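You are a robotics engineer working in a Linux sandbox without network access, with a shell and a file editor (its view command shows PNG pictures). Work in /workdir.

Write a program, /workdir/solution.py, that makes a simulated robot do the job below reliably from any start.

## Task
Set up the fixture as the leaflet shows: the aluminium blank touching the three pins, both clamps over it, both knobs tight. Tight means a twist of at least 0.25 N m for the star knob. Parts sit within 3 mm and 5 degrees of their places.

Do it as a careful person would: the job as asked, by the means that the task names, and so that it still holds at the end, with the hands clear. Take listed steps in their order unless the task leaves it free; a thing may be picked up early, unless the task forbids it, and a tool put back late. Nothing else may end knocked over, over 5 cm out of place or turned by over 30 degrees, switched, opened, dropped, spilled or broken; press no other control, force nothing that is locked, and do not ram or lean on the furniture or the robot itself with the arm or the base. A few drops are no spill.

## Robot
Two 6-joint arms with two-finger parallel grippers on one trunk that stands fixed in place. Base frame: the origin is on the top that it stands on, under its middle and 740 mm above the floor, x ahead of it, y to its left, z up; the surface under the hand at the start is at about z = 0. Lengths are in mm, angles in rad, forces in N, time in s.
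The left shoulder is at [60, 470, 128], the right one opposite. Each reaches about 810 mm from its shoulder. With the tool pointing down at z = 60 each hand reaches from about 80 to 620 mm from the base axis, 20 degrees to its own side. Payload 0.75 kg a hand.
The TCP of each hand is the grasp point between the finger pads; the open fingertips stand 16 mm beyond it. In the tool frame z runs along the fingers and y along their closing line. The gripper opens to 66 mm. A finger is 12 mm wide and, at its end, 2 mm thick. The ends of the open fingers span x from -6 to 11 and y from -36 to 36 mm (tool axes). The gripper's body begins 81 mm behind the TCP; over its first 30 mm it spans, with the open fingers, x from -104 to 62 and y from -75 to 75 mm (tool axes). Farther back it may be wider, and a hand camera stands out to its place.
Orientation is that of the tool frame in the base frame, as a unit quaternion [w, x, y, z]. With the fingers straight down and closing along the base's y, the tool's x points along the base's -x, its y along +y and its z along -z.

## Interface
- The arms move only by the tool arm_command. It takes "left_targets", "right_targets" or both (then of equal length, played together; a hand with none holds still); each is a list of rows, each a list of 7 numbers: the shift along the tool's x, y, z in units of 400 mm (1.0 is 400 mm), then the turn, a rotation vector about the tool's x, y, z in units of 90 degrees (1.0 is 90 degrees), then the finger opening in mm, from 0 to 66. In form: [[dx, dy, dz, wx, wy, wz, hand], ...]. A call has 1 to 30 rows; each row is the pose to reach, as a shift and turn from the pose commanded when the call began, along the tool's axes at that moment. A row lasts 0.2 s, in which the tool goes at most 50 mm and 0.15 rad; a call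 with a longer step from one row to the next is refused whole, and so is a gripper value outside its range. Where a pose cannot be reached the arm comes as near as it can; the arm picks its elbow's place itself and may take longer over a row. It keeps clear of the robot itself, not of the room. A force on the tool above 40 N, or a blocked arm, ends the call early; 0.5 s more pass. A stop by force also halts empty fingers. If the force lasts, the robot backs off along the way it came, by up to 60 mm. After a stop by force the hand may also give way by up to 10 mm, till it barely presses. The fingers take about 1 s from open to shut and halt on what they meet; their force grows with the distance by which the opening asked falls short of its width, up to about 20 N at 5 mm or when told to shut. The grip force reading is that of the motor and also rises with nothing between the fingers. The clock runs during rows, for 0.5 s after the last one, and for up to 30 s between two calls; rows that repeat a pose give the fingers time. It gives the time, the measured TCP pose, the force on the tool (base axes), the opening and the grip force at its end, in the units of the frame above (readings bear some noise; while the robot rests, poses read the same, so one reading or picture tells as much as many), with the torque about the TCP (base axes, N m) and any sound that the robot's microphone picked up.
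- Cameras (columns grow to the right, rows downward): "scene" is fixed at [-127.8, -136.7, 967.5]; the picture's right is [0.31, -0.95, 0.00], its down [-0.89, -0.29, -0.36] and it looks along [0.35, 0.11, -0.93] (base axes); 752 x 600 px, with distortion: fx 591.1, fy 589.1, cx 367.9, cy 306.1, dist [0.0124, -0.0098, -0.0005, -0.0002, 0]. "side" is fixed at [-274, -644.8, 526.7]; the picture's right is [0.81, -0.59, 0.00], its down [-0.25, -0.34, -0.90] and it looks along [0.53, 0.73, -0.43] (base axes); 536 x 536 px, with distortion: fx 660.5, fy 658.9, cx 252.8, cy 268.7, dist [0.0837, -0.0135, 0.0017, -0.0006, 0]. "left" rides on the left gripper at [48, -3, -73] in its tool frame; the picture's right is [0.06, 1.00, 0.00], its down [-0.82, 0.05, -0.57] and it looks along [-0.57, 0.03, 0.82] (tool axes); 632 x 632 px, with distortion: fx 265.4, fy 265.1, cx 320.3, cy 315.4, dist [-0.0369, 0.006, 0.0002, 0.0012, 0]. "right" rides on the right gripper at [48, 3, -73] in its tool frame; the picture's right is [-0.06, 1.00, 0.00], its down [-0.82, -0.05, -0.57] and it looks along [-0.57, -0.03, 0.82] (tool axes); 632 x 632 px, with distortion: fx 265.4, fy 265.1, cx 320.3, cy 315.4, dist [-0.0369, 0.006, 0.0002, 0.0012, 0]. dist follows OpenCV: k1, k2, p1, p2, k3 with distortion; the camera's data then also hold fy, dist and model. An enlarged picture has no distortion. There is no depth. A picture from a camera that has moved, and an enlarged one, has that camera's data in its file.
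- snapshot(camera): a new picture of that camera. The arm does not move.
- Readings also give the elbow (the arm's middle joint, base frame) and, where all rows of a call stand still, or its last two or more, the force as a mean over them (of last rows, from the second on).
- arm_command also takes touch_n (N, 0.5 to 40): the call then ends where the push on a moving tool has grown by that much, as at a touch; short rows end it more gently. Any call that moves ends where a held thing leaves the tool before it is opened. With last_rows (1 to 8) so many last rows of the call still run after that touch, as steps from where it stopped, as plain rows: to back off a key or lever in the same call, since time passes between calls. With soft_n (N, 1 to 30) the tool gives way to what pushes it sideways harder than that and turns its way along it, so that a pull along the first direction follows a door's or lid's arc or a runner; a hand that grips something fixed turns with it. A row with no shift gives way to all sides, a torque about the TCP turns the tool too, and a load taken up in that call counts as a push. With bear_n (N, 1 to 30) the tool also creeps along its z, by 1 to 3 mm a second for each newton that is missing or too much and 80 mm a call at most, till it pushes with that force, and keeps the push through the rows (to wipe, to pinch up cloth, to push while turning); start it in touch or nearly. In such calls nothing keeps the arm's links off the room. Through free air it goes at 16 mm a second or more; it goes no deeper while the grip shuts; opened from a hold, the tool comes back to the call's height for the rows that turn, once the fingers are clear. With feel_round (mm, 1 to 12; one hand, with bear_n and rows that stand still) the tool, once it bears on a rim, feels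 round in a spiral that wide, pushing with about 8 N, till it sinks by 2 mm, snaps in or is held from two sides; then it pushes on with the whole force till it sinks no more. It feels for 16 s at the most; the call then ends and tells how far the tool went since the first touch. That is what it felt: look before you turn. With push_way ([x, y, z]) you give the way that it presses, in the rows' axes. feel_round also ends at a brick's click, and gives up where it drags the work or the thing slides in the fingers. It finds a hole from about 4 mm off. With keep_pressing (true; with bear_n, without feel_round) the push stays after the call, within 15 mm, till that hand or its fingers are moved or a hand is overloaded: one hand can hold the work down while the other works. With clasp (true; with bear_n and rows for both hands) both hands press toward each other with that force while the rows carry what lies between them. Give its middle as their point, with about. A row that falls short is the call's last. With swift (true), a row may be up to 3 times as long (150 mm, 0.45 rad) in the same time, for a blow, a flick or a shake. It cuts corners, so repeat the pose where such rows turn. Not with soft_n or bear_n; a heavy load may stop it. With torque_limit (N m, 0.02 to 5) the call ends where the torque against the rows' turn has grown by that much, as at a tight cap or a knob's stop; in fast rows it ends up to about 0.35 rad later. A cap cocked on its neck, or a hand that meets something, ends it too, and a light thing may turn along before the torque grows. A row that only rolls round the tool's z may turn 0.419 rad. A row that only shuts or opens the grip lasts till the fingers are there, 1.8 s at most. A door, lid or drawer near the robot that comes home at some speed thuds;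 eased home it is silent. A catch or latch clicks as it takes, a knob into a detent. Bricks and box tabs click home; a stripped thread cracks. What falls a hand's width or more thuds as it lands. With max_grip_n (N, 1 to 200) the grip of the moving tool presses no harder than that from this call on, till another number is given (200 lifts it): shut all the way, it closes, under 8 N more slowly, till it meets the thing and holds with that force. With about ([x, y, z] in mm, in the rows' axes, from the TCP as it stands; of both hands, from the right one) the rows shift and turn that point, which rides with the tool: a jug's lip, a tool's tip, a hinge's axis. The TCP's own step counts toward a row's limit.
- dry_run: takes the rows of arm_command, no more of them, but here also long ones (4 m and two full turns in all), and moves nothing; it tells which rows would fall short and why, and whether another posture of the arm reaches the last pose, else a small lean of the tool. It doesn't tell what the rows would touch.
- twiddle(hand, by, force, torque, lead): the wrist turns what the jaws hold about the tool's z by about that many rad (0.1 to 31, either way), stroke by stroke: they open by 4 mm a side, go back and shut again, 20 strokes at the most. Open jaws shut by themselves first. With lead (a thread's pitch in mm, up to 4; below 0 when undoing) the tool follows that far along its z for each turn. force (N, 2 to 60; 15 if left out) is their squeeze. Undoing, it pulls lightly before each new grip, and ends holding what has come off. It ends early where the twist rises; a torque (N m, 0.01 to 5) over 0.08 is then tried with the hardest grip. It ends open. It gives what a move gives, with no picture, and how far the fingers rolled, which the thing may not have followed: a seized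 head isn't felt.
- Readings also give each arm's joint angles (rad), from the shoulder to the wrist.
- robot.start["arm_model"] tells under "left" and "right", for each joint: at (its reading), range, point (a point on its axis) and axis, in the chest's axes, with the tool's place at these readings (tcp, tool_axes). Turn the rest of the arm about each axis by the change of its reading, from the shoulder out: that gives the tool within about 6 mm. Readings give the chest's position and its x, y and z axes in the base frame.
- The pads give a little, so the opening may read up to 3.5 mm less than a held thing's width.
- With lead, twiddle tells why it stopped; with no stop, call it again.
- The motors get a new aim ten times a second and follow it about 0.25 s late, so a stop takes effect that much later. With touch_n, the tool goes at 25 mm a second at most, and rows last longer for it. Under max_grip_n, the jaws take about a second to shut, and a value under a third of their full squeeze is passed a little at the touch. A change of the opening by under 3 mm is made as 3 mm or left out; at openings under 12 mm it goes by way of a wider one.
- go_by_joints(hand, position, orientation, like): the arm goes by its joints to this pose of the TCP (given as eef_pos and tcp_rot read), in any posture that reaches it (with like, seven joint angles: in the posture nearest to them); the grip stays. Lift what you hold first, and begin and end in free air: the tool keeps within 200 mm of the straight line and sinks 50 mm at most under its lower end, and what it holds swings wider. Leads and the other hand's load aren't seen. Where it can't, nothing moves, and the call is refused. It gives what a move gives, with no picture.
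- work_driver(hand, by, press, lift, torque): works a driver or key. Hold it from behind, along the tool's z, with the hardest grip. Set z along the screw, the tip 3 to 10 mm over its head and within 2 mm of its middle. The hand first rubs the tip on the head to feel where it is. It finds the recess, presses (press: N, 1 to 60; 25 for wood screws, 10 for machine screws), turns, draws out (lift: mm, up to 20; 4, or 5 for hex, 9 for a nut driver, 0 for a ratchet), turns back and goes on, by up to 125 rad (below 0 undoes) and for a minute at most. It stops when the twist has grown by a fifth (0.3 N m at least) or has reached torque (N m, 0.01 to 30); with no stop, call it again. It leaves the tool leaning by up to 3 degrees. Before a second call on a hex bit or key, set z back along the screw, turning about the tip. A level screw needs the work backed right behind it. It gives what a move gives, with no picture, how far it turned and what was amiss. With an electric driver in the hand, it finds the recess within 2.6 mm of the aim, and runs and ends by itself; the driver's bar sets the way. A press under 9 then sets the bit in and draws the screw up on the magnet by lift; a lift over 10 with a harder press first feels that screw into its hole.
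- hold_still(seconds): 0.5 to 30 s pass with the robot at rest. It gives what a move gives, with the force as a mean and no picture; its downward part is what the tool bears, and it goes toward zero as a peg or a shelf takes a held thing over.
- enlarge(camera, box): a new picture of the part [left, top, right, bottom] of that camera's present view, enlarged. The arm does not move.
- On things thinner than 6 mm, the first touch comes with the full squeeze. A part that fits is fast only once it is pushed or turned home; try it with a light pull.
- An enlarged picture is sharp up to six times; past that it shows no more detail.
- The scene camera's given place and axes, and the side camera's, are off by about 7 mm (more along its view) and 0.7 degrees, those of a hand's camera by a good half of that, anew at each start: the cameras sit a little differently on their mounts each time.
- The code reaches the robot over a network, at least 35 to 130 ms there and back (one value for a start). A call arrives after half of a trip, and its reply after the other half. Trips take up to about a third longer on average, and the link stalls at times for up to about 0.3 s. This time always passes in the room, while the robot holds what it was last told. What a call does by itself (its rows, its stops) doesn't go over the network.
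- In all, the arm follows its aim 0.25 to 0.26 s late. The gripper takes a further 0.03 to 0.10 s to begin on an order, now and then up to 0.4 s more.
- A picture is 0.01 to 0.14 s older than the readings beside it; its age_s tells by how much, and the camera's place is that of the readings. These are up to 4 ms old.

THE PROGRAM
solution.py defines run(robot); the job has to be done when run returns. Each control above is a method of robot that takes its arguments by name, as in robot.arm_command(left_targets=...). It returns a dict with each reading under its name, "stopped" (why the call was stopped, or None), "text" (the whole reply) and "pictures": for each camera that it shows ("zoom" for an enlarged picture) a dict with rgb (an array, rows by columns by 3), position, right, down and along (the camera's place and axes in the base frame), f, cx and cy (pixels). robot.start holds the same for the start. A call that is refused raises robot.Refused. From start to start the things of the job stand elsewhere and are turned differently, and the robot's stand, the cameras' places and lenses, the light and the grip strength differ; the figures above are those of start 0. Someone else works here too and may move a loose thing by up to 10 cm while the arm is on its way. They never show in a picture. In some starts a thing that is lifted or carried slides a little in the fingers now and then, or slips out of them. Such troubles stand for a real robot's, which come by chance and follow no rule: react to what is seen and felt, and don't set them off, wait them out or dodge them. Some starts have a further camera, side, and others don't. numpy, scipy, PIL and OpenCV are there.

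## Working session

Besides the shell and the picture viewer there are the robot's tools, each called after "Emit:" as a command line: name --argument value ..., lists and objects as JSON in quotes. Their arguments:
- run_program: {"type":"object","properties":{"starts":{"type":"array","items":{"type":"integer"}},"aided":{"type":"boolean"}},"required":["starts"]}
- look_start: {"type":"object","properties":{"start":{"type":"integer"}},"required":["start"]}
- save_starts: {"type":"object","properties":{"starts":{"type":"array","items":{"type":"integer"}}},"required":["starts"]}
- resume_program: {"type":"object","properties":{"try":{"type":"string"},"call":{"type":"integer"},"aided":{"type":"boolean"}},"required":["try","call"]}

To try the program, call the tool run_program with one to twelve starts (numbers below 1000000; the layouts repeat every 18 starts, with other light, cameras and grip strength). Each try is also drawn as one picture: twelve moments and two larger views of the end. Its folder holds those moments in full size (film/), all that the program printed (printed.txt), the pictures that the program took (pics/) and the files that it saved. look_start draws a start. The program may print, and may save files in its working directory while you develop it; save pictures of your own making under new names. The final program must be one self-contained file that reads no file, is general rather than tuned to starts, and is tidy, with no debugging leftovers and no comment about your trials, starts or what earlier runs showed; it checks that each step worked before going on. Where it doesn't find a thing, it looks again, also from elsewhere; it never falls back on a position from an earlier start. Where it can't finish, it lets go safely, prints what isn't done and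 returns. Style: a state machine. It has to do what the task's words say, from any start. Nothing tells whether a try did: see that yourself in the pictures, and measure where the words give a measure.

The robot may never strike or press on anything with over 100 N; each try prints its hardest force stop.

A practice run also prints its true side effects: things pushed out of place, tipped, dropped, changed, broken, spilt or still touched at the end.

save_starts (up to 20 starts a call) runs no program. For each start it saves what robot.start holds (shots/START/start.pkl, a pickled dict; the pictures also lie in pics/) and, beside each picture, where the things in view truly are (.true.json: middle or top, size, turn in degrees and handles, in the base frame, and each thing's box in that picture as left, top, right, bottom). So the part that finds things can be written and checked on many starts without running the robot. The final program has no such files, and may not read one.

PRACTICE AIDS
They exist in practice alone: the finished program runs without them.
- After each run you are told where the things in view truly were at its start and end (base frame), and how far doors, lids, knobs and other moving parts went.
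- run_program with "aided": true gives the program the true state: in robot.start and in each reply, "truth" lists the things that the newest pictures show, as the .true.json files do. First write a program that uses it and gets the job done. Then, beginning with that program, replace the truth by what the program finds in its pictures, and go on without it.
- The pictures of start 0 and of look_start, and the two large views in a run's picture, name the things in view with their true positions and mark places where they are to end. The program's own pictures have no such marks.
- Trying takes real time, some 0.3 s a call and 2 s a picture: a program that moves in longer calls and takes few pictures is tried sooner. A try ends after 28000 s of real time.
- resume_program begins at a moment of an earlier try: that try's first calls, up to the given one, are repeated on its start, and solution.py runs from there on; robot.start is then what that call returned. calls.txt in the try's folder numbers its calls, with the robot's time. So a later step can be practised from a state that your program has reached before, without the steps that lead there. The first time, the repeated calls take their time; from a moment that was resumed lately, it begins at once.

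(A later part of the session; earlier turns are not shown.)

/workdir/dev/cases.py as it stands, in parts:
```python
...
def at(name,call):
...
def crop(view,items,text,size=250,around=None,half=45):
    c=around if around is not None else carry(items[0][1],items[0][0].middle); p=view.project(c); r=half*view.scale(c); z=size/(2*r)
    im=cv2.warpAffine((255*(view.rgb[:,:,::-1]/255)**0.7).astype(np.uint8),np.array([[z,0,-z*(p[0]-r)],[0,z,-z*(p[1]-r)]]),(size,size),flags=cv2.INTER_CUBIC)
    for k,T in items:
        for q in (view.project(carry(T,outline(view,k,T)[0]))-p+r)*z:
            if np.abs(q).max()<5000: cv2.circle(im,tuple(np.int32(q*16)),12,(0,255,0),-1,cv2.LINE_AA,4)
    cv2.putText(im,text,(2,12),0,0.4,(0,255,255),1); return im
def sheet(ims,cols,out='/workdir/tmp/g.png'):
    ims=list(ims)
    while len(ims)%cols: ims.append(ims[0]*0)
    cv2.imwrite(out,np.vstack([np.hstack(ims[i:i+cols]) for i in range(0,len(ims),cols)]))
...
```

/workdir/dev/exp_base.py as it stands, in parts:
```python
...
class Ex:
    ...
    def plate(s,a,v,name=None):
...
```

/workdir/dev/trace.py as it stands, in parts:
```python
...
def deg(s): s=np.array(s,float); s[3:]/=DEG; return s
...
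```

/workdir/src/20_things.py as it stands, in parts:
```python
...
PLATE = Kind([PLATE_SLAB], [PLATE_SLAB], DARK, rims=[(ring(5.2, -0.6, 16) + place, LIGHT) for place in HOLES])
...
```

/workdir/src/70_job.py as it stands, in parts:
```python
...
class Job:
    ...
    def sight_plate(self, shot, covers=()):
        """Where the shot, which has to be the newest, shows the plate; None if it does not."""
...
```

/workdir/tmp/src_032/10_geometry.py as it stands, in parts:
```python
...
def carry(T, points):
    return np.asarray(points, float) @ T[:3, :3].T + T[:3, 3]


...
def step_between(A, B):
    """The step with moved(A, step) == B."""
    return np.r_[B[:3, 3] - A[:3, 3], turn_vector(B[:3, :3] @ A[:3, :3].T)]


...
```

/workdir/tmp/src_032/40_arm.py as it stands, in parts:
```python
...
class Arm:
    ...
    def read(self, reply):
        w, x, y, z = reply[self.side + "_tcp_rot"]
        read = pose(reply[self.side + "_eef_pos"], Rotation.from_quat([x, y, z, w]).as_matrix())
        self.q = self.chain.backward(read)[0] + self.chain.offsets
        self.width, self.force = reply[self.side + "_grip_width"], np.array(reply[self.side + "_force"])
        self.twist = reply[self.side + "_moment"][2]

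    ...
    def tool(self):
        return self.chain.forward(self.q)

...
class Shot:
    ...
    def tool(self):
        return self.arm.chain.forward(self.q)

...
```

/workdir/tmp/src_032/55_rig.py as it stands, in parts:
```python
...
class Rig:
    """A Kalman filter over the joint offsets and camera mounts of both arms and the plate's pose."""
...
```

View /workdir/runs/033_start341/film.png

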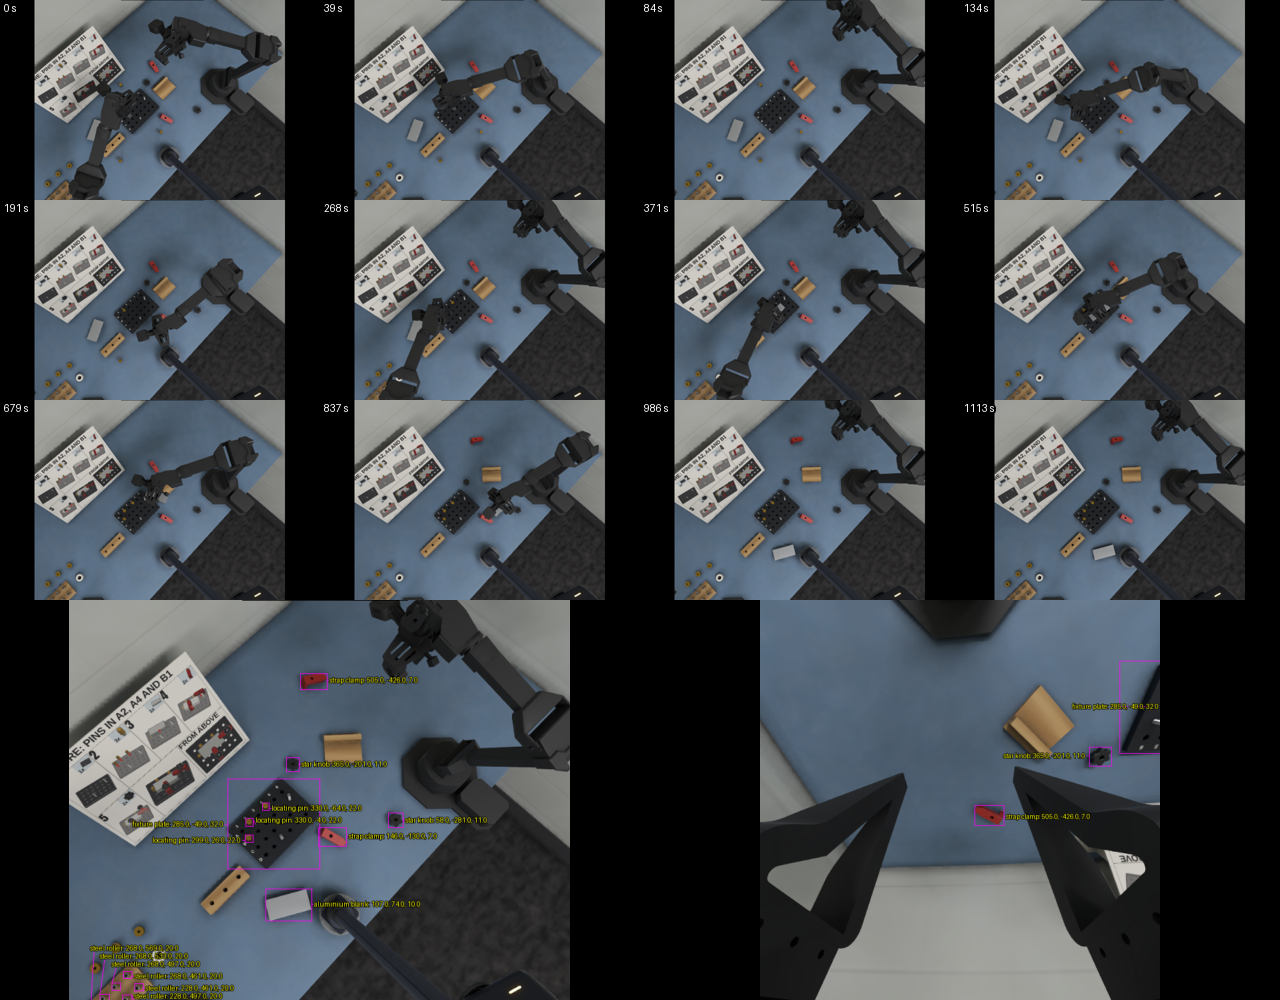

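```bash
cd /workdir && head -102 runs/033_start341/out.txt | cut -c1-200; cat src/55_rig.py src/50_plate.py
```

```text
[0] == SURVEY  left t=0
[3]  fingers True
[3]  plate 0.94 554 [294.4 -53.   14. ]
[5]  fingers True
[5]  no plate
[7]  fingers True
[7]  no plate
[9]  fingers True
[9]  no plate
[12]  fingers True
[12]  plate 0.87 554 [ 14.3 -28.  -13.1  -5.2  -1.3   0.7]
[14]  fingers True
[14]  no plate
[16]  fingers False
[16]  plate 0.82 246 [ 1.9  3.1 -1.5  0.4  0.1  0.1]
[18]  fingers True
[18]  no plate
[18] == CALIBRATE  right t=27
[21]  plate 0.92 583 [ 1.5 -2.5  0.7 -0.6  0.1 -0. ]
[24]  plate 0.78 636 [ 0.4 -0.8  0.5 -0.1 -0.4 -0. ]
[27]  plate 0.82 624 [ 0.9 -1.3 -0.2 -0.6 -0.  -0.1]
[32]  plate 0.90 588 [ 6.6  0.7  3.3  0.6 -0.1 -0.4]
[35]  plate 0.81 607 [2.  0.9 1.  0.8 0.1 0.1]
[39]  plate 0.88 625 [ 0.   0.2  0.4  0.3 -0.4  0. ]
[39] == NEXT  left t=75
[39] == LOCATE pin in A2 left t=75
[39]  parts pin [('upright', 163, 188, 25, 0.71, 0.0)]
[39]  parts pin [('upright', 455, -80, 24, 0.95, 0.0)]
[39]  parts pin [('side', 122, -67, 8, 0.93, 0.0), ('upright', 163, 190, 24, 0.75, 0.0), ('upright', 314, 377, 25, 0.6, 0.0)]
[39]  parts pin [('upright', 160, 189, 25, 0.7, 0.0)]
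[39]  parts pin [('upright', 457, -79, 25, 0.91, 0.0)]
[39]  parts pin [('upright', 455, -79, 25, 0.87, 0.0)]
[39]  parts pin [('upright', 120, -53, 25, 0.79, 0.0)]
[39]  parts pin []
[44]  parts pin [('upright', 459, -80, 24, 0.88, 0.0)]
[44] == GRASP pin in A2 right t=90
[45]  plan right direct w 16 o 38 c 0 tilt 0 at [454.8 -78.3  36.4] q [ 0.8  0.8  1.  -0.1  1.4 -1.9] effort 0.7
[48]  parts pin [('upright', 457, -80, 24, 0.92, 0.0)]
[49]  settle 1 [-1.  -0.3 -2.3]
[58]  press 9 [ 0.4 -0.5 -1.5] strain 0.1 F [9.  8.2 0.6]
[58]  settle 0 [ 0.4 -0.5 -0.5]
[61]  load 1.00 [ 0.7 -0.2 -1.7  0.  -0.1  0. ] vs plan [ 0.2 -0.2 -3.6  0.  -0.2  0. ] w 14.8
[61] == SEAT pin in A2 right t=119
[62]  route [[452, -80, 50], [448, -65, 50], [443, -50, 50], [439, -35, 50], [434, -20, 50], [424, -11, 50], [414, -4, 50], [400, -2, 50], [385, 0, 67], [371, 2, 67], [356, 4, 67], [341, 5, 67]]
[64]  load 1.00 [ 0.1 -0.   0.   0.  -0.1 -0. ] vs plan [ 0.3 -0.2 -3.6  0.  -0.3 -0. ] w 14.8
[64]  plate 0.82 722 [ 0.4 -1.1  0.3 -0.   0.1 -0.1]
[68]  settle 4 [ 0.9  0.9 -0.5]
[69]  load 1.00 [ 0.1  0.1 -0.2  0.  -0.  -0. ] vs plan [ 0.5 -0.1 -3.8  0.1 -0.3 -0. ] w 14.8
[69]  plate 0.85 676 [ 0.4 -0.4  0.2 -0.   0.1  0.1]
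[76]  settle 7 [ 0.2 -0.6 -1.5]
[79]  press 3 [ 0.2 -0.2 -0.6] strain 0.3 F [2.9 2.2 2.6]
[86]  press 7 [ 0.6 -0.1  2.7] strain 10.0 F [ 4.   3.3 11.8]
[89] == VERIFY pin in A2 right t=158
[90]  plate 0.80 766 [ 0.3 -0.4  0.5 -0.2 -0.   0.1]
[90]  seated pin in A2 0.85 share 0.87 [-0.1  0.1 -0.5  0.4 -0.2  0.1] z -13.5 True
[90] == NEXT pin in A2 right t=158
[90] == LOCATE pin in A4 right t=158
[94]  parts pin [('upright', 121, -53, 23, 0.76, 0.0)]
[94] == GRASP pin in A4 right t=164
[95]  plan right direct w 16 o 38 c 0 tilt 0 at [123.1 -49.9  35.4] q [ 1.4  0.4  1.7 -0.1  1.1  0.3] effort 0.0
[98]  parts pin [('upright', 122, -53, 23, 0.87, 0.0)]
[99]  settle 1 [-0.5  0.3 -0.3]
[108]  press 9 [ 0.3 -0.2 -0.3] strain 0.9 F [-0.7  1.5  2.1]
[108]  settle 0 [ 0.3 -0.2  0.7]
[111]  load 1.00 [-0.5 -0.1  0.3 -0.   0.2  0. ] vs plan [-0.2 -0.1  0.7 -0.   0.3  0. ] w 14.8
[111] == SEAT pin in A4 right t=191
[112]  route [[124, -52, 55], [178, -54, 55], [233, -55, 97], [287, -56, 74], [342, -57, 71]]
[114]  load 1.00 [ 0.2  0.  -0.2 -0.   0.   0. ] vs plan [-0.  -0.1  0.5 -0.   0.4  0. ] w 14.8
[114]  plate 0.82 761 [-0.  -0.2  0.4 -0.2 -0.3 -0. ]
[116]  settle 2 [ 0.8 -0.1  0.1]
[117]  load 1.00 [-0.  -0.1  0.1 -0.   0.1 -0. ] vs plan [-0.  -0.2  0.6 -0.   0.4  0. ] w 14.8
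[117]  plate 0.86 716 [ 0.3 -0.1  0.4 -0.1 -0.4 -0.1]
[118]  settle 1 [0.3 0.  0.3]
[121]  press 3 [ 0.6  0.1 -1.9] strain 0.0 F [0.4 1.5 2.3]
[126]  press 5 [ 0.3 -0.4  1.9] strain 7.0 F [-5.2 -7.4  7.5]
[129] == VERIFY pin in A4 right t=217
[130]  plate 0.77 784 [-0.2  0.3  0.3  0.  -0.2 -0.1]
[130]  seated pin in A4 0.81 share 0.85 [ 0.1 -0.5 -0.7 -0.4 -0.3 -0.2] z -13.7 True
[130] == NEXT pin in A4 right t=217
[130] == LOCATE pin in B1 right t=217
[135]  parts pin [('upright', 164, 191, 24, 1.0, 0.0)]
[135] == GRASP pin in B1 left t=230
[136]  plan left direct w 16 o 38 c 0 tilt 1 at [164.5 187.4  35.7] q [1.2 0.  2.2 0.  0.8 0.1] effort 0.1
[139]  parts pin [('upright', 163, 191, 23, 0.89, 0.0)]
[141]  settle 2 [0.3 0.5 0.6]
[150]  press 9 [-0.6  0.8 -0.8] strain 0.0 F [-1.   1.8  1.1]
[151]  settle 1 [-0.5  0.5  0. ]
[154]  load 1.00 [-0.4  0.1  0.1  0.   0.2 -0. ] vs plan [-1.1  0.1 -0.7  0.   0.1 -0. ] w 14.8
[154] == SEAT pin in B1 left t=259
[155]  route [[164, 189, 53], [170, 169, 53], [177, 148, 53], [183, 128, 53], [190, 108, 53], [197, 88, 53], [212, 73, 70], [236, 63, 70], [260, 54, 70], [285, 44, 70], [309, 35, 70]]
[157]  load 1.00 [ 0.   0.  -0.1 -0.   0.  -0. ] vs plan [-1.1  0.1 -0.7  0.   0.1 -0. ] w 14.8
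[157]  plate 0.64 566 [-0.8 -0.3  1.3  1.4 -2.8  0.4]
[161]  settle 4 [-0.   0.2  1.9]
[162]  load 1.00 [ 0.1 -0.  -0.2 -0.   0.   0. ] vs plan [-1.   0.1 -0.9  0.   0.2 -0. ] w 14.8
[162]  plate 0.84 510 [ 0.9  0.6 -1.2 -1.   2.8 -0.2]
[170]  settle 8 [ 1.  -0.3  0.9]
[174]  press 4 [ 0.4  0.4 -0.3] strain 1.1 F [-0.3  1.9  2.7]
[179]  press 5 [ 0.3 -0.1  2.4] strain 6.9 F [ 0.9 -2.  12.2]
[182] == VERIFY pin in B1 left t=301
[183]  plate 0.59 582 [-1.1 -0.1  2.7  0.1 -3.1 -0.1]
[183]  seated pin in B1 0.68 share 0.86 [ 1.3 -0.6 -2.3  0.   0.6  0.3] z -15.3 True
[183] == NEXT pin in B1 left t=301
# ---------------------------------------------------------------- calibration

def finger_edges(view, solid, T):
    points, tangents = solid.contour(view.eye(T), 1.0)
    tips = points[:, 2] > -20
    return points[tips], tangents[tips], np.tile(DARK, (tips.sum(), 1))


def lever(offset):
    """Takes a step of a pose to the step of another that is fixed to it at this offset."""
    result = np.eye(6)
    result[:3, 3:] = np.cross(np.eye(3), offset).T
    return result


class Rig:
    """A Kalman filter over the joint offsets and camera mounts of both arms and the plate's pose."""

    OFFSETS, MOUNT = np.array([1.2, 1.2, 1.2, 3, 1.5, 1.5]) * DEG, spread(3.5, 3.5, 0.45, 0.45)
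    DOUBTS = np.diag(np.r_[OFFSETS, 0 * MOUNT, OFFSETS, 0 * MOUNT, spread(100, 0.1, 0.05, 100)] ** 2)

    def __init__(self, arms):
        self.arms, self.plate = arms, None
        self.covariance = np.diag(np.r_[np.tile(np.r_[self.OFFSETS / 10, self.MOUNT], 2), np.ones(6)] ** 2)

    def slope(self, arm, point):
        """How a pose that the arm's camera sees at the point changes with the filter's state."""
        first, tool = 12 * self.arms.index(arm), arm.tool
        slope = np.zeros((6, 30))
        slope[:, first:first + 6] = arm.chain.twists(arm.q, point)
        slope[:, first + 6:first + 12] = lever(point - carry(tool, arm.mount[:3, 3])) @ np.kron(np.eye(2), tool[:3, :3])
        return slope

    def update(self, slope, miss, weight, noise):
        weight = np.linalg.solve(np.eye(6) + weight @ noise, weight)
        self.covariance = np.linalg.inv(np.linalg.inv(self.covariance) + slope.T @ weight @ slope)
        change = -self.covariance @ slope.T @ weight @ miss
        for arm, (offsets, step) in zip(self.arms, change[:24].reshape(2, 2, 6)):
            arm.chain.offsets += offsets
            arm.mount = moved(arm.mount, step)
        if self.plate is not None:
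            self.plate = moved(self.plate, change[24:])

    def see_fingers(self, arm, picture):
        """Learns the camera's place on the gripper from the open fingertips, if they show well."""
        bare = View(picture, arm.tool @ arm.mount)
        seen = fit(bare, fingers(arm.width), arm.tool, spread(4, 4, 0.5, 0.5), (8, 5, 3, 1.5, 0.8, 0.5),
                   edges=finger_edges)
        if seen.score < 0.85:
            return False
        slope = self.slope(arm, arm.tool[:3, 3])
        slope[:, :6] = slope[:, 12:18] = 0
        self.update(slope, step_between(arm.tool, seen.pose), seen.weight, np.diag(spread(0.3, 0.5, 1, 1) ** 2))
        return True

    def forget_plate(self, T):
        """Starts anew with the plate at T. The fault may lie with the joint offsets, so they are in doubt too."""
        self.plate = level(*T[:2, 3], PLATE_HEIGHT, yaw_of(T))
        self.covariance[24:], self.covariance[:, 24:] = 0, 0
        self.covariance += self.DOUBTS

    def see_plate(self, arm, seen):
        """Takes in a sighting of the plate. One that lies far off means that the plate has been moved."""
        place = seen.pose[:3, 3]
        slope = self.slope(arm, place)
        slope[:, 24:] = -np.eye(6)
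        arm_noise = lever(place - arm.tool[:3, 3]) * spread(0.5, 0.5, 0.2, 0.1)
        noise = arm_noise @ arm_noise.T
        expected = slope @ self.covariance @ slope.T + noise + np.linalg.inv(seen.weight + np.eye(6) / 1e4)
        miss = None if self.plate is None else step_between(self.plate, seen.pose)
        if miss is None or miss @ np.linalg.solve(expected, miss) > 50:
            self.forget_plate(seen.pose)
        self.update(slope, step_between(self.plate, seen.pose), seen.weight, noise)
# ---------------------------------------------------------------- finding the plate

def on_plate(plate, place):
    return (np.abs(carry(inverse(plate), place)[:2]) < PLATE_HALF).all()


def hole_spots(view):
    """The places, at the plate's height, of dark round spots with an even rim."""
    centre, half = view.camera[:2, 3], 330
    chart = np.log(view.chart(centre, half, PLATE_HEIGHT).mean(2) + 6)
    seen = cv2.erode(np.isfinite(chart).astype(np.uint8), np.ones((17, 17))) > 0
    chart = np.nan_to_num(chart)
    y, x = np.mgrid[-10:11, -10:11]
    radius, bearing = np.hypot(x, y), np.arctan2(y, x)

    def mean_over(mask):
        return cv2.filter2D(chart, -1, mask / mask.sum())

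    arcs = np.array([mean_over((abs(radius - 8.3) < 1.3) & (np.cos(bearing - k * math.pi / 4) > 0.9))
                     for k in range(8)])
    depth = (arcs.min(0) - mean_over(radius < 3.8) - 0.35 * np.ptp(arcs, axis=0)) * seen
    depth = cv2.GaussianBlur(depth, (0, 0), 1.5)
    rows, columns = np.nonzero((depth == cv2.dilate(depth, np.ones((15, 15)))) & (depth > 0.08))
    return np.c_[columns, rows] + centre - half


def grow_grid(spots, first, second):
    """The spots that lie on the square grid through two neighbours, and their cells."""
    u = second - first
    grid = np.array([[u[0], -u[1], first[0]], [u[1], u[0], first[1]], [0, 0, 1]])
    for reach in (1, 1, 2, 2, 3, 5, 5):
        places = cv2.perspectiveTransform(spots[None], np.linalg.pinv(grid))[0]
        cells = np.round(places)
        on = (np.abs(places - cells).max(1) < (0.2 if reach < 3 else 0.1)) & (np.abs(cells).max(1) <= reach)
        if on.sum() >= 4 and np.linalg.matrix_rank(cells[on] - cells[on][0]) == 2:
            flat = np.linalg.lstsq(np.c_[cells[on], np.ones(on.sum())], spots[on], rcond=None)[0]
            slanted = cv2.findHomography(cells[on], spots[on])[0] if on.sum() >= 8 else None
            grid = np.r_[flat.T, [Z]] if slanted is None else slanted
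    return spots[on], np.c_[PITCH * cells[on], np.zeros(on.sum())]


def label_match(view, T):
    """How many more of the white labels show than are missing, with the plate at T."""
    patch = np.array([[x, y, 0] for x in range(-5, 6) for y in range(-5, 6)])
    ground = view.colours(view.project(carry(T, HOLES + PITCH / 2 * X))[None]).mean(-1)
    shades = view.colours(view.project(carry(T, LABELS[:, None] + patch))).mean(-1)
    shades, ground = shades[np.isfinite(shades).all(1)], ground[np.isfinite(ground)]
    if not len(shades) or not len(ground):
        return 0.0
    dull, bright = np.percentile((shades + 6) / (np.median(ground) + 6), [15, 95], axis=1)
    return np.where((bright > 2.0) & (dull < 1.65), 1, -0.3).sum()


def find_plate(view):
    """The plate's pose, from its grid of holes and its labels; None if they are not plain."""
    spots = hole_spots(view)
    gaps = length(spots[:, None] - spots)
    grids = [grow_grid(spots, spots[i], spots[j]) for i in np.argsort(-(abs(gaps - 36) < 16).sum(1))[:8]
             for j in np.nonzero(abs(gaps[i] - PITCH) < 6)[0][:2]]
    spots, cells = max(grids, key=lambda grid: len(grid[0]), default=((), ()))
    if len(spots) < 7 or np.linalg.matrix_rank(cells - cells[0]) < 2:
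        return None
    pixels = view.project(np.c_[spots, np.full(len(spots), PLATE_HEIGHT)])
    _, spin, place = cv2.solvePnP(cells, pixels, view.matrix, view.dist, flags=cv2.SOLVEPNP_SQPNP)
    grid = view.camera @ pose(place.ravel(), turn(spin))
    guesses = []
    for i, j, quarter in itertools.product(range(-5, 5), range(-5, 5), range(4)):
        shift = level(PITCH * (i + 0.5), PITCH * (j + 0.5), 0, quarter * math.pi / 2)
        strays = (length(cells[:, None] - carry(shift, HOLES)).min(1) > 1).sum()
        if strays < 2:
            guesses.append((label_match(view, grid @ shift) - strays, grid @ shift))
    guesses.sort(key=lambda guess: -guess[0])
    if not guesses or guesses[0][0] < 2 or any(guesses[0][0] - other[0] < 1 for other in guesses[1:]):
        return None
    return guesses[0][1] if guesses[0][1][2, 2] > 0.97 else None
```

```bash
cd /workdir && cat src/30_view.py; sed -n 1,100p src/20_things.py
```

```text
# ---------------------------------------------------------------- pictures

class View:
    """A picture and its camera. `hidden` marks the pixels that known things cover."""

    def __init__(self, picture, camera=None):
        self.picture, self.rgb = picture, np.asarray(picture["rgb"], np.float32)
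        self.focal = np.array([picture["f"], picture.get("fy", picture["f"])])
        self.centre = np.array([picture["cx"], picture["cy"]])
        self.dist = np.array(picture.get("dist", np.zeros(5)), float)
        self.matrix = np.array([[self.focal[0], 0, self.centre[0]], [0, self.focal[1], self.centre[1]], [0, 0, 1]])
        self.camera = stated_camera(picture) if camera is None else camera
        self.hidden = np.zeros(self.rgb.shape[:2], np.uint8)

    def project(self, points):
        local = carry(inverse(self.camera), points)
        x, y = np.moveaxis(local[..., :2] / np.maximum(local[..., 2:], 1), -1, 0)
        k1, k2, p1, p2, k3 = self.dist
        r = np.minimum(x * x + y * y, 3.0)
        gain = 1 + r * (k1 + r * (k2 + r * k3))
        bent = [x * gain + 2 * p1 * x * y + p2 * (r + 2 * x * x), y * gain + p1 * (r + 2 * y * y) + 2 * p2 * x * y]
        return np.stack(bent, -1) * self.focal + self.centre

    def ground(self, pixel, z):
        """Where the pixel's ray comes down to height z; far off if it never does."""
        flat = cv2.undistortPoints(np.array([[pixel]], float), self.matrix, self.dist).ravel()
        ray = self.camera[:3, :3] @ [*flat, 1]
        return self.camera[:3, 3] + ray * (self.camera[2, 3] - z) / max(-ray[2], 0.01)

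    def eye(self, T):
        """The camera's place in the frame T."""
        return carry(inverse(T), self.camera[:3, 3])

    def scale(self, point):
        """Pixels to the mm at that point."""
        return self.focal[0] / max(carry(inverse(self.camera), point)[2], 20)

    def silhouette(self, solid, T):
        return solid.paint(np.zeros_like(self.hidden), self.project(carry(T, solid.corners)), self.eye(T))

    def hide(self, solid, T, margin=0.8):
        size = 2 * math.ceil(margin * self.scale(T[:3, 3])) + 1
        self.hidden |= cv2.dilate(self.silhouette(solid, T), np.ones((size, size), np.uint8))

    def tones(self):
        """How much lighter, warmer and greener than the blue table each pixel is, as logarithms."""
        shades = np.log(cv2.GaussianBlur(self.rgb, (0, 0), 0.6) + 6) @ np.float32([LIGHT, WARM, GREEN]).T
        sample = shades[::4, ::4].reshape(-1, 3)
        sample = sample[sample[:, 0] > min(math.log(60), np.percentile(sample[:, 0], 70))]
        table = np.median(sample[sample[:, 1] <= np.percentile(sample[:, 1], 20)], 0)
        for _ in range(3):
            misses = np.abs((sample - table) / (0.5, 0.1, 0.08)).max(1)
            table = np.median(sample[misses <= max(1, misses.min())], 0)
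        return np.moveaxis(shades - table, -1, 0)

    def colours(self, pixels):
        """The colours at an array of pixels of shape (rows, columns, 2); NaN where nothing is seen."""
        pixels = np.clip(pixels, -1e4, 1e4).astype(np.float32)
        rgb = cv2.remap(self.rgb, pixels, None, cv2.INTER_LINEAR, borderMode=cv2.BORDER_REPLICATE)
        rgb[cv2.remap(self.hidden, pixels, None, cv2.INTER_NEAREST, borderValue=1) > 0] = np.nan
        return rgb

    def chart(self, centre, half, z):
        """The picture as seen from straight above on the plane at height z, a pixel to the mm."""
        x, y = np.meshgrid(centre[0] + np.arange(-half, half + 1.0), centre[1] + np.arange(-half, half + 1.0))
        return self.colours(self.project(np.stack([x, y, np.full_like(x, z)], -1)))


def stated_camera(picture):
    axes = np.array([picture["right"], picture["down"], picture["along"]]).T
    return pose(picture["position"], Rotation.from_matrix(axes).as_matrix())


class Sighting:
    """Where a thing was seen, the share of its edges that showed there, and the pose's weight matrix."""

    def __init__(self, T, score, weight, count):
        self.pose, self.score, self.weight, self.count = T, score, weight, count

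    def matched(self):
        return self.score * self.count


def outline(view, kind, T):
    """The part's edges that the view should show: points, tangents and colour weights."""
    eye, spacing = view.eye(T), max(1.0, 3 / view.scale(T[:3, 3]))
    points, tangents = kind.shown.contour(eye, spacing)
    pixels, normals = edge_pixels(view, T, points, tangents)
    beyond = (pixels + 2.5 * normals).astype(np.float32)[None]
    outer = cv2.remap(view.silhouette(kind.shown, T), beyond, None, cv2.INTER_NEAREST)[0] == 0
    pieces = [(points[outer], tangents[outer], kind.colour)]
    pieces += [(*along_loop(loop, spacing), drop) for loop, drop in kind.rims
               if unit(eye - loop.mean(0)) @ unit(np.cross(loop[1] - loop[0], loop[0] - loop[-1])) > 0.5]
    return joined(pieces)


def joined(pieces):
    return [np.concatenate(column) for column in zip(*[(p, t, np.tile(c, (len(p), 1))) for p, t, c in pieces])]


def edge_pixels(view, T, points, tangents):
    """The pixels of edge points, and the edges' outward normals in the picture."""
    pixels = view.project(carry(T, points))
    along = unit(view.project(carry(T, points + 0.05 * tangents)) - pixels)
    return pixels, along[:, ::-1] * [-1, 1]


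def seek_edges(view, pixels, normals, colours, reach):
    """How far along its normal each edge lies from where it was expected, and how strong it is."""
    step = max(0.5, reach / 8)
    count = math.ceil(reach / step) + 1
    offsets = np.arange(-count - 2, count + 3) * step
    lines = pixels[:, None] + normals[:, None] * offsets[:, None]
    aside = normals[:, None, ::-1] * [-1, 1]
    profile = sum((view.colours(lines + k * aside) * colours[:, None]).sum(-1) for k in (-1, 0, 1)) / 3
    seen = np.isfinite(profile[:, count:count + 5]).all(1)
    drop = np.nan_to_num(profile[:, :-4] + profile[:, 1:-3] - profile[:, 3:-1] - profile[:, 4:]) / 2
    offsets = offsets[2:-2]
    inner = drop[:, 1:-1]
    peaks = inner * (inner >= drop[:, :-2]) * (inner >= drop[:, 2:])
    best = np.argmax(peaks * np.exp(-0.7 * (offsets[1:-1] / reach) ** 2), 1)
    rows = np.arange(len(best))
    before, peak, after = drop[rows, best], drop[rows, best + 1], drop[rows, best + 2]
    shift = 0.5 * (before - after) / np.minimum(before - 2 * peak + after, -1e-6)
    return offsets[best + 1] + step * np.clip(shift, -1, 1), peaks[rows, best] * seen, seen


def fit(view, kind, start, sigma, reaches=(3, 1.5, 0.8, 0.5), pivot=(0, 0, 0), edges=outline):
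    """Moves the thing's model onto its edges. Its pose about the pivot is expected within sigma of start."""
    T, score, stiffness, count, pivot = start, 0.0, np.zeros((6, 6)), 0, pose(pivot)
    pull = np.diag(1 / np.asarray(sigma) ** 2)
    for reach in reaches:
        points, tangents, colours = edges(view, kind, T)
        if len(points) < 12:
            return Sighting(T, 0.0, stiffness, 0)
        scale = view.scale(T[:3, 3])
        reach = max(1.5, reach * scale)
        pixels, normals = edge_pixels(view, T, points, tangents)
        offsets, strengths, seen = seek_edges(view, pixels, normals, colours, reach)
        count = int(seen.sum())
        if count < 12:
            return Sighting(T, 0.0, stiffness, count)
        places = carry(T, points)
        slope = np.stack([((view.project(places + 0.01 * axis) - pixels) * normals).sum(1) / 0.01
                          for axis in (X, Y, Z)], 1)
        jacobian = np.c_[slope, np.cross(places - (T @ pivot)[:3, 3], slope)]
        trust = np.clip((strengths - 2.5) / 8, 0, 1) / (0.6 + 0.2 * scale) ** 2
        home, step = step_between(T @ pivot, start @ pivot), np.zeros(6)
        for width in (1.0, 0.7, 0.5, 0.35, 0.3):
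            misses = offsets - jacobian @ step
            weights = trust / (1 + (misses / (width * reach)) ** 2) ** 2
            stiffness = jacobian.T @ (jacobian * weights[:, None])
            step = np.linalg.solve(stiffness + pull, jacobian.T @ (weights * offsets) + pull @ home)
        T = moved(T @ pivot, step) @ inverse(pivot)
        near = np.abs(offsets - jacobian @ step) < max(0.8, 0.4 * scale)
        score = float((near & (strengths > 4)).sum() / count)
    return Sighting(T, score, stiffness, count)
# ---------------------------------------------------------------- the things of the job
# The plate's frame lies in the middle of its top face: x runs from column 1 to 6, y from row D to A.

PLATE_HALF = np.array([102.0, 73.0])
PLATE_HEIGHT = 16.0
PITCH = 30.0                                        # of its holes
STUD_HEIGHT = 48.0
SHANK = 13.0
BLANK_HALF = np.array([54.0, 26.0, 10.0])
CLAMP_HEIGHT = 32.0
KNOB_HEIGHT = 22.0
THREAD_START = 39.0                                 # a knob slides down its stud to this height
THREAD_LEAD = 1.25
OPEN, EMPTY = 66.0, 5.0                             # fingers that shut to less hold nothing
PINCH = np.array([4.0, 0, 10])                      # the point of the tool that is laid on a part

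LIGHT = np.array([0.33, 0.34, 0.33])                # weights of red, green and blue
DARK = np.array([0.0, -0.3, -0.7])
GOLD = np.array([0.6, 0.4, -1])
WARM = np.array([1.0, 0, -1])
GREEN = np.array([-1.0, 2, -1])


def hole(name):
    return PITCH * np.array([int(name[1]) - 3.5, 1.5 - "ABCD".index(name[0]), 0])


PIN_HOLES = ("A2", "A4", "B1")
STUDS = {"D3": 90 * DEG, "B6": 180 * DEG}           # with the way that the clamp's nose points
HOLES = np.array([hole(row + column) for row in "ABCD" for column in "123456" if row + column not in STUDS])
LABELS = np.array([hole("A" + column) + 19.5 * Y for column in "123456"]
                  + [hole(row + "1") - 18 * X for row in "ABCD"])
BLANK_SEAT = pose((hole("B1")[0] + 8 + BLANK_HALF[0], hole("A2")[1] - 8 - BLANK_HALF[1], BLANK_HALF[2]))


class Grip:
    """A way to hold a part. `held` is the part's pose in the tool frame; `cost` marks a makeshift."""

    def __init__(self, held, width, seats, cost):
        self.held, self.width, self.seats, self.cost = held, width, seats, cost
        self.opening, self.release = min(OPEN, width + 22), width + 9

    def fits(self, width):
        """Whether fingers that read this width can be holding the part so."""
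        return self.width - 4.5 < width < self.width + 3.5


def grips(point, across, width, seating=-1, cost=0, pinch=PINCH, step=15):
    """The grips across one direction of a part, all round it. Those within `seating` degrees can seat it."""
    result = []
    for y, lean in itertools.product((across, -across), np.arange(-180, 180, step)):
        z = turn(across * lean * DEG) @ (Y if across[2] else -Z)
        rotation = np.array([np.cross(y, z), y, z]).T
        result.append(Grip(inverse(pose(point - rotation @ pinch, rotation)), width, abs(lean) <= seating, cost))
    return result


class Kind:
    """A kind of thing.

    shown: the piece that stands out in a picture; shade: tells its pixels from their tones;
    colour: the weights that make its edge; rims: loops on it, with the weights that drop towards their middle;
    symmetry: how many turns about z leave it the same; rests: for each way in which it can lie,
    what is up then, and how often it has to be turned over from there; wobble: the degrees that it may turn
    in the fingers, about the tool's axes.
    """

    def __init__(self, stacks, shown, colour, shade=None, rims=(), symmetry=1, rests=(), holds=(),
                 wobble=(1.5, 3, 1.5)):
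        self.body, self.shown, self.colour, self.shade = Solid(*stacks), Solid(*shown), np.array(colour), shade
        self.rims, self.spins, self.grips = [(loop[::-1], drop) for loop, drop in rims], spins(symmetry), holds
        self.middle, self.wobble = (self.shown.corners.min(0) + self.shown.corners.max(0)) / 2, np.array(wobble) * DEG
        self.radius = length(self.body.corners - self.middle).max()
        self.rests, self.turnovers = {}, {}
        for rest, (top, self.turnovers[rest]) in dict(rests).items():
            rotation = swing(np.array(top, float), Z) if top[2] > -1 else turn(Y * math.pi)
            lowest = (self.body.corners @ rotation[2]).min()
            self.rests[rest] = pose([*-(rotation @ self.middle)[:2], -lowest], rotation)


def star(inset, z):
    angles = np.arange(48) * math.pi / 24
    radii = 16.6 + 2.4 * np.cos(6 * angles) - inset
    return np.c_[radii * np.cos(angles), radii * np.sin(angles), np.full(48, float(z))]


def strap(inset, z):
    side = np.array([[-24 + inset, 12 - inset], [32, 12 - inset], [46 - inset, 7 - 0.7 * inset]])
    return np.c_[np.r_[side * [1, -1], side[::-1]], np.full(6, float(z))]


def slab(z):
    corners = [[1, 1], [-1, 1], [-1, -1], [1, -1]] * (PLATE_HALF - 6)
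    arcs = ring(6, z, 12)
    return np.concatenate([arcs[np.arange(3 * k, 3 * k + 4) % 12] + [*c, 0] for k, c in enumerate(corners)])


def is_gold(light, warm, green):
    return (warm > 0.3) & (green > 0.28 * warm + 0.03 - 0.5 * np.clip(light - 0.3, 0, 0.2))
```

```bash
cd /workdir && cat > tmp/s4.py <<'EOF'
exec(open('/workdir/dev/cases.py').read())
ims=[]
run='033_start341'
_s=Rig.see_plate; got=[]
def see(self,arm,seen): got.append(seen)
Rig.see_plate=see
for call in (157,162,183,212,218,240):
    J,s,v=at(run,call); got.clear()
    cov=[(J.step.kind.body,s.tool@J.held)] if J.held is not None else [(J.step.kind.body,J.rig.plate@J.left_at)]
    J.sight_plate(s,cov)
    view=s.view(cov); T=got[0].pose if got else J.rig.plate
    print(call,got and (got[0].score,deg(step_between(J.rig.plate,T))))
    ims.append(crop(view,[(PLATE,T)],str(call),size=640,around=carry(J.rig.plate,[0,0,0]),half=135))
sheet(ims,3)
EOF
python3 tmp/s4.py
```

```text
157 (0.6378091872791519, array([-0.79, -0.3 ,  1.27,  1.38, -2.82,  0.36]))
162 (0.8393194706994329, array([-0.13, -0.33,  0.67,  0.27, -0.  ,  0.05]))
183 (0.5859106529209622, array([-1.1 , -0.13,  2.74,  0.13, -3.11, -0.13]))
212 (0.6650485436893204, array([-1.15,  1.18, -0.97, -2.61, -1.1 ,  1.07]))
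218 (0.7246376811594203, array([ 1.01,  0.99, -0.16, -0.09, -0.36,  0.1 ]))
240 (0.5811688311688312, array([ 5.1 , -1.35,  1.98, -0.24,  6.04,  0.32]))
```

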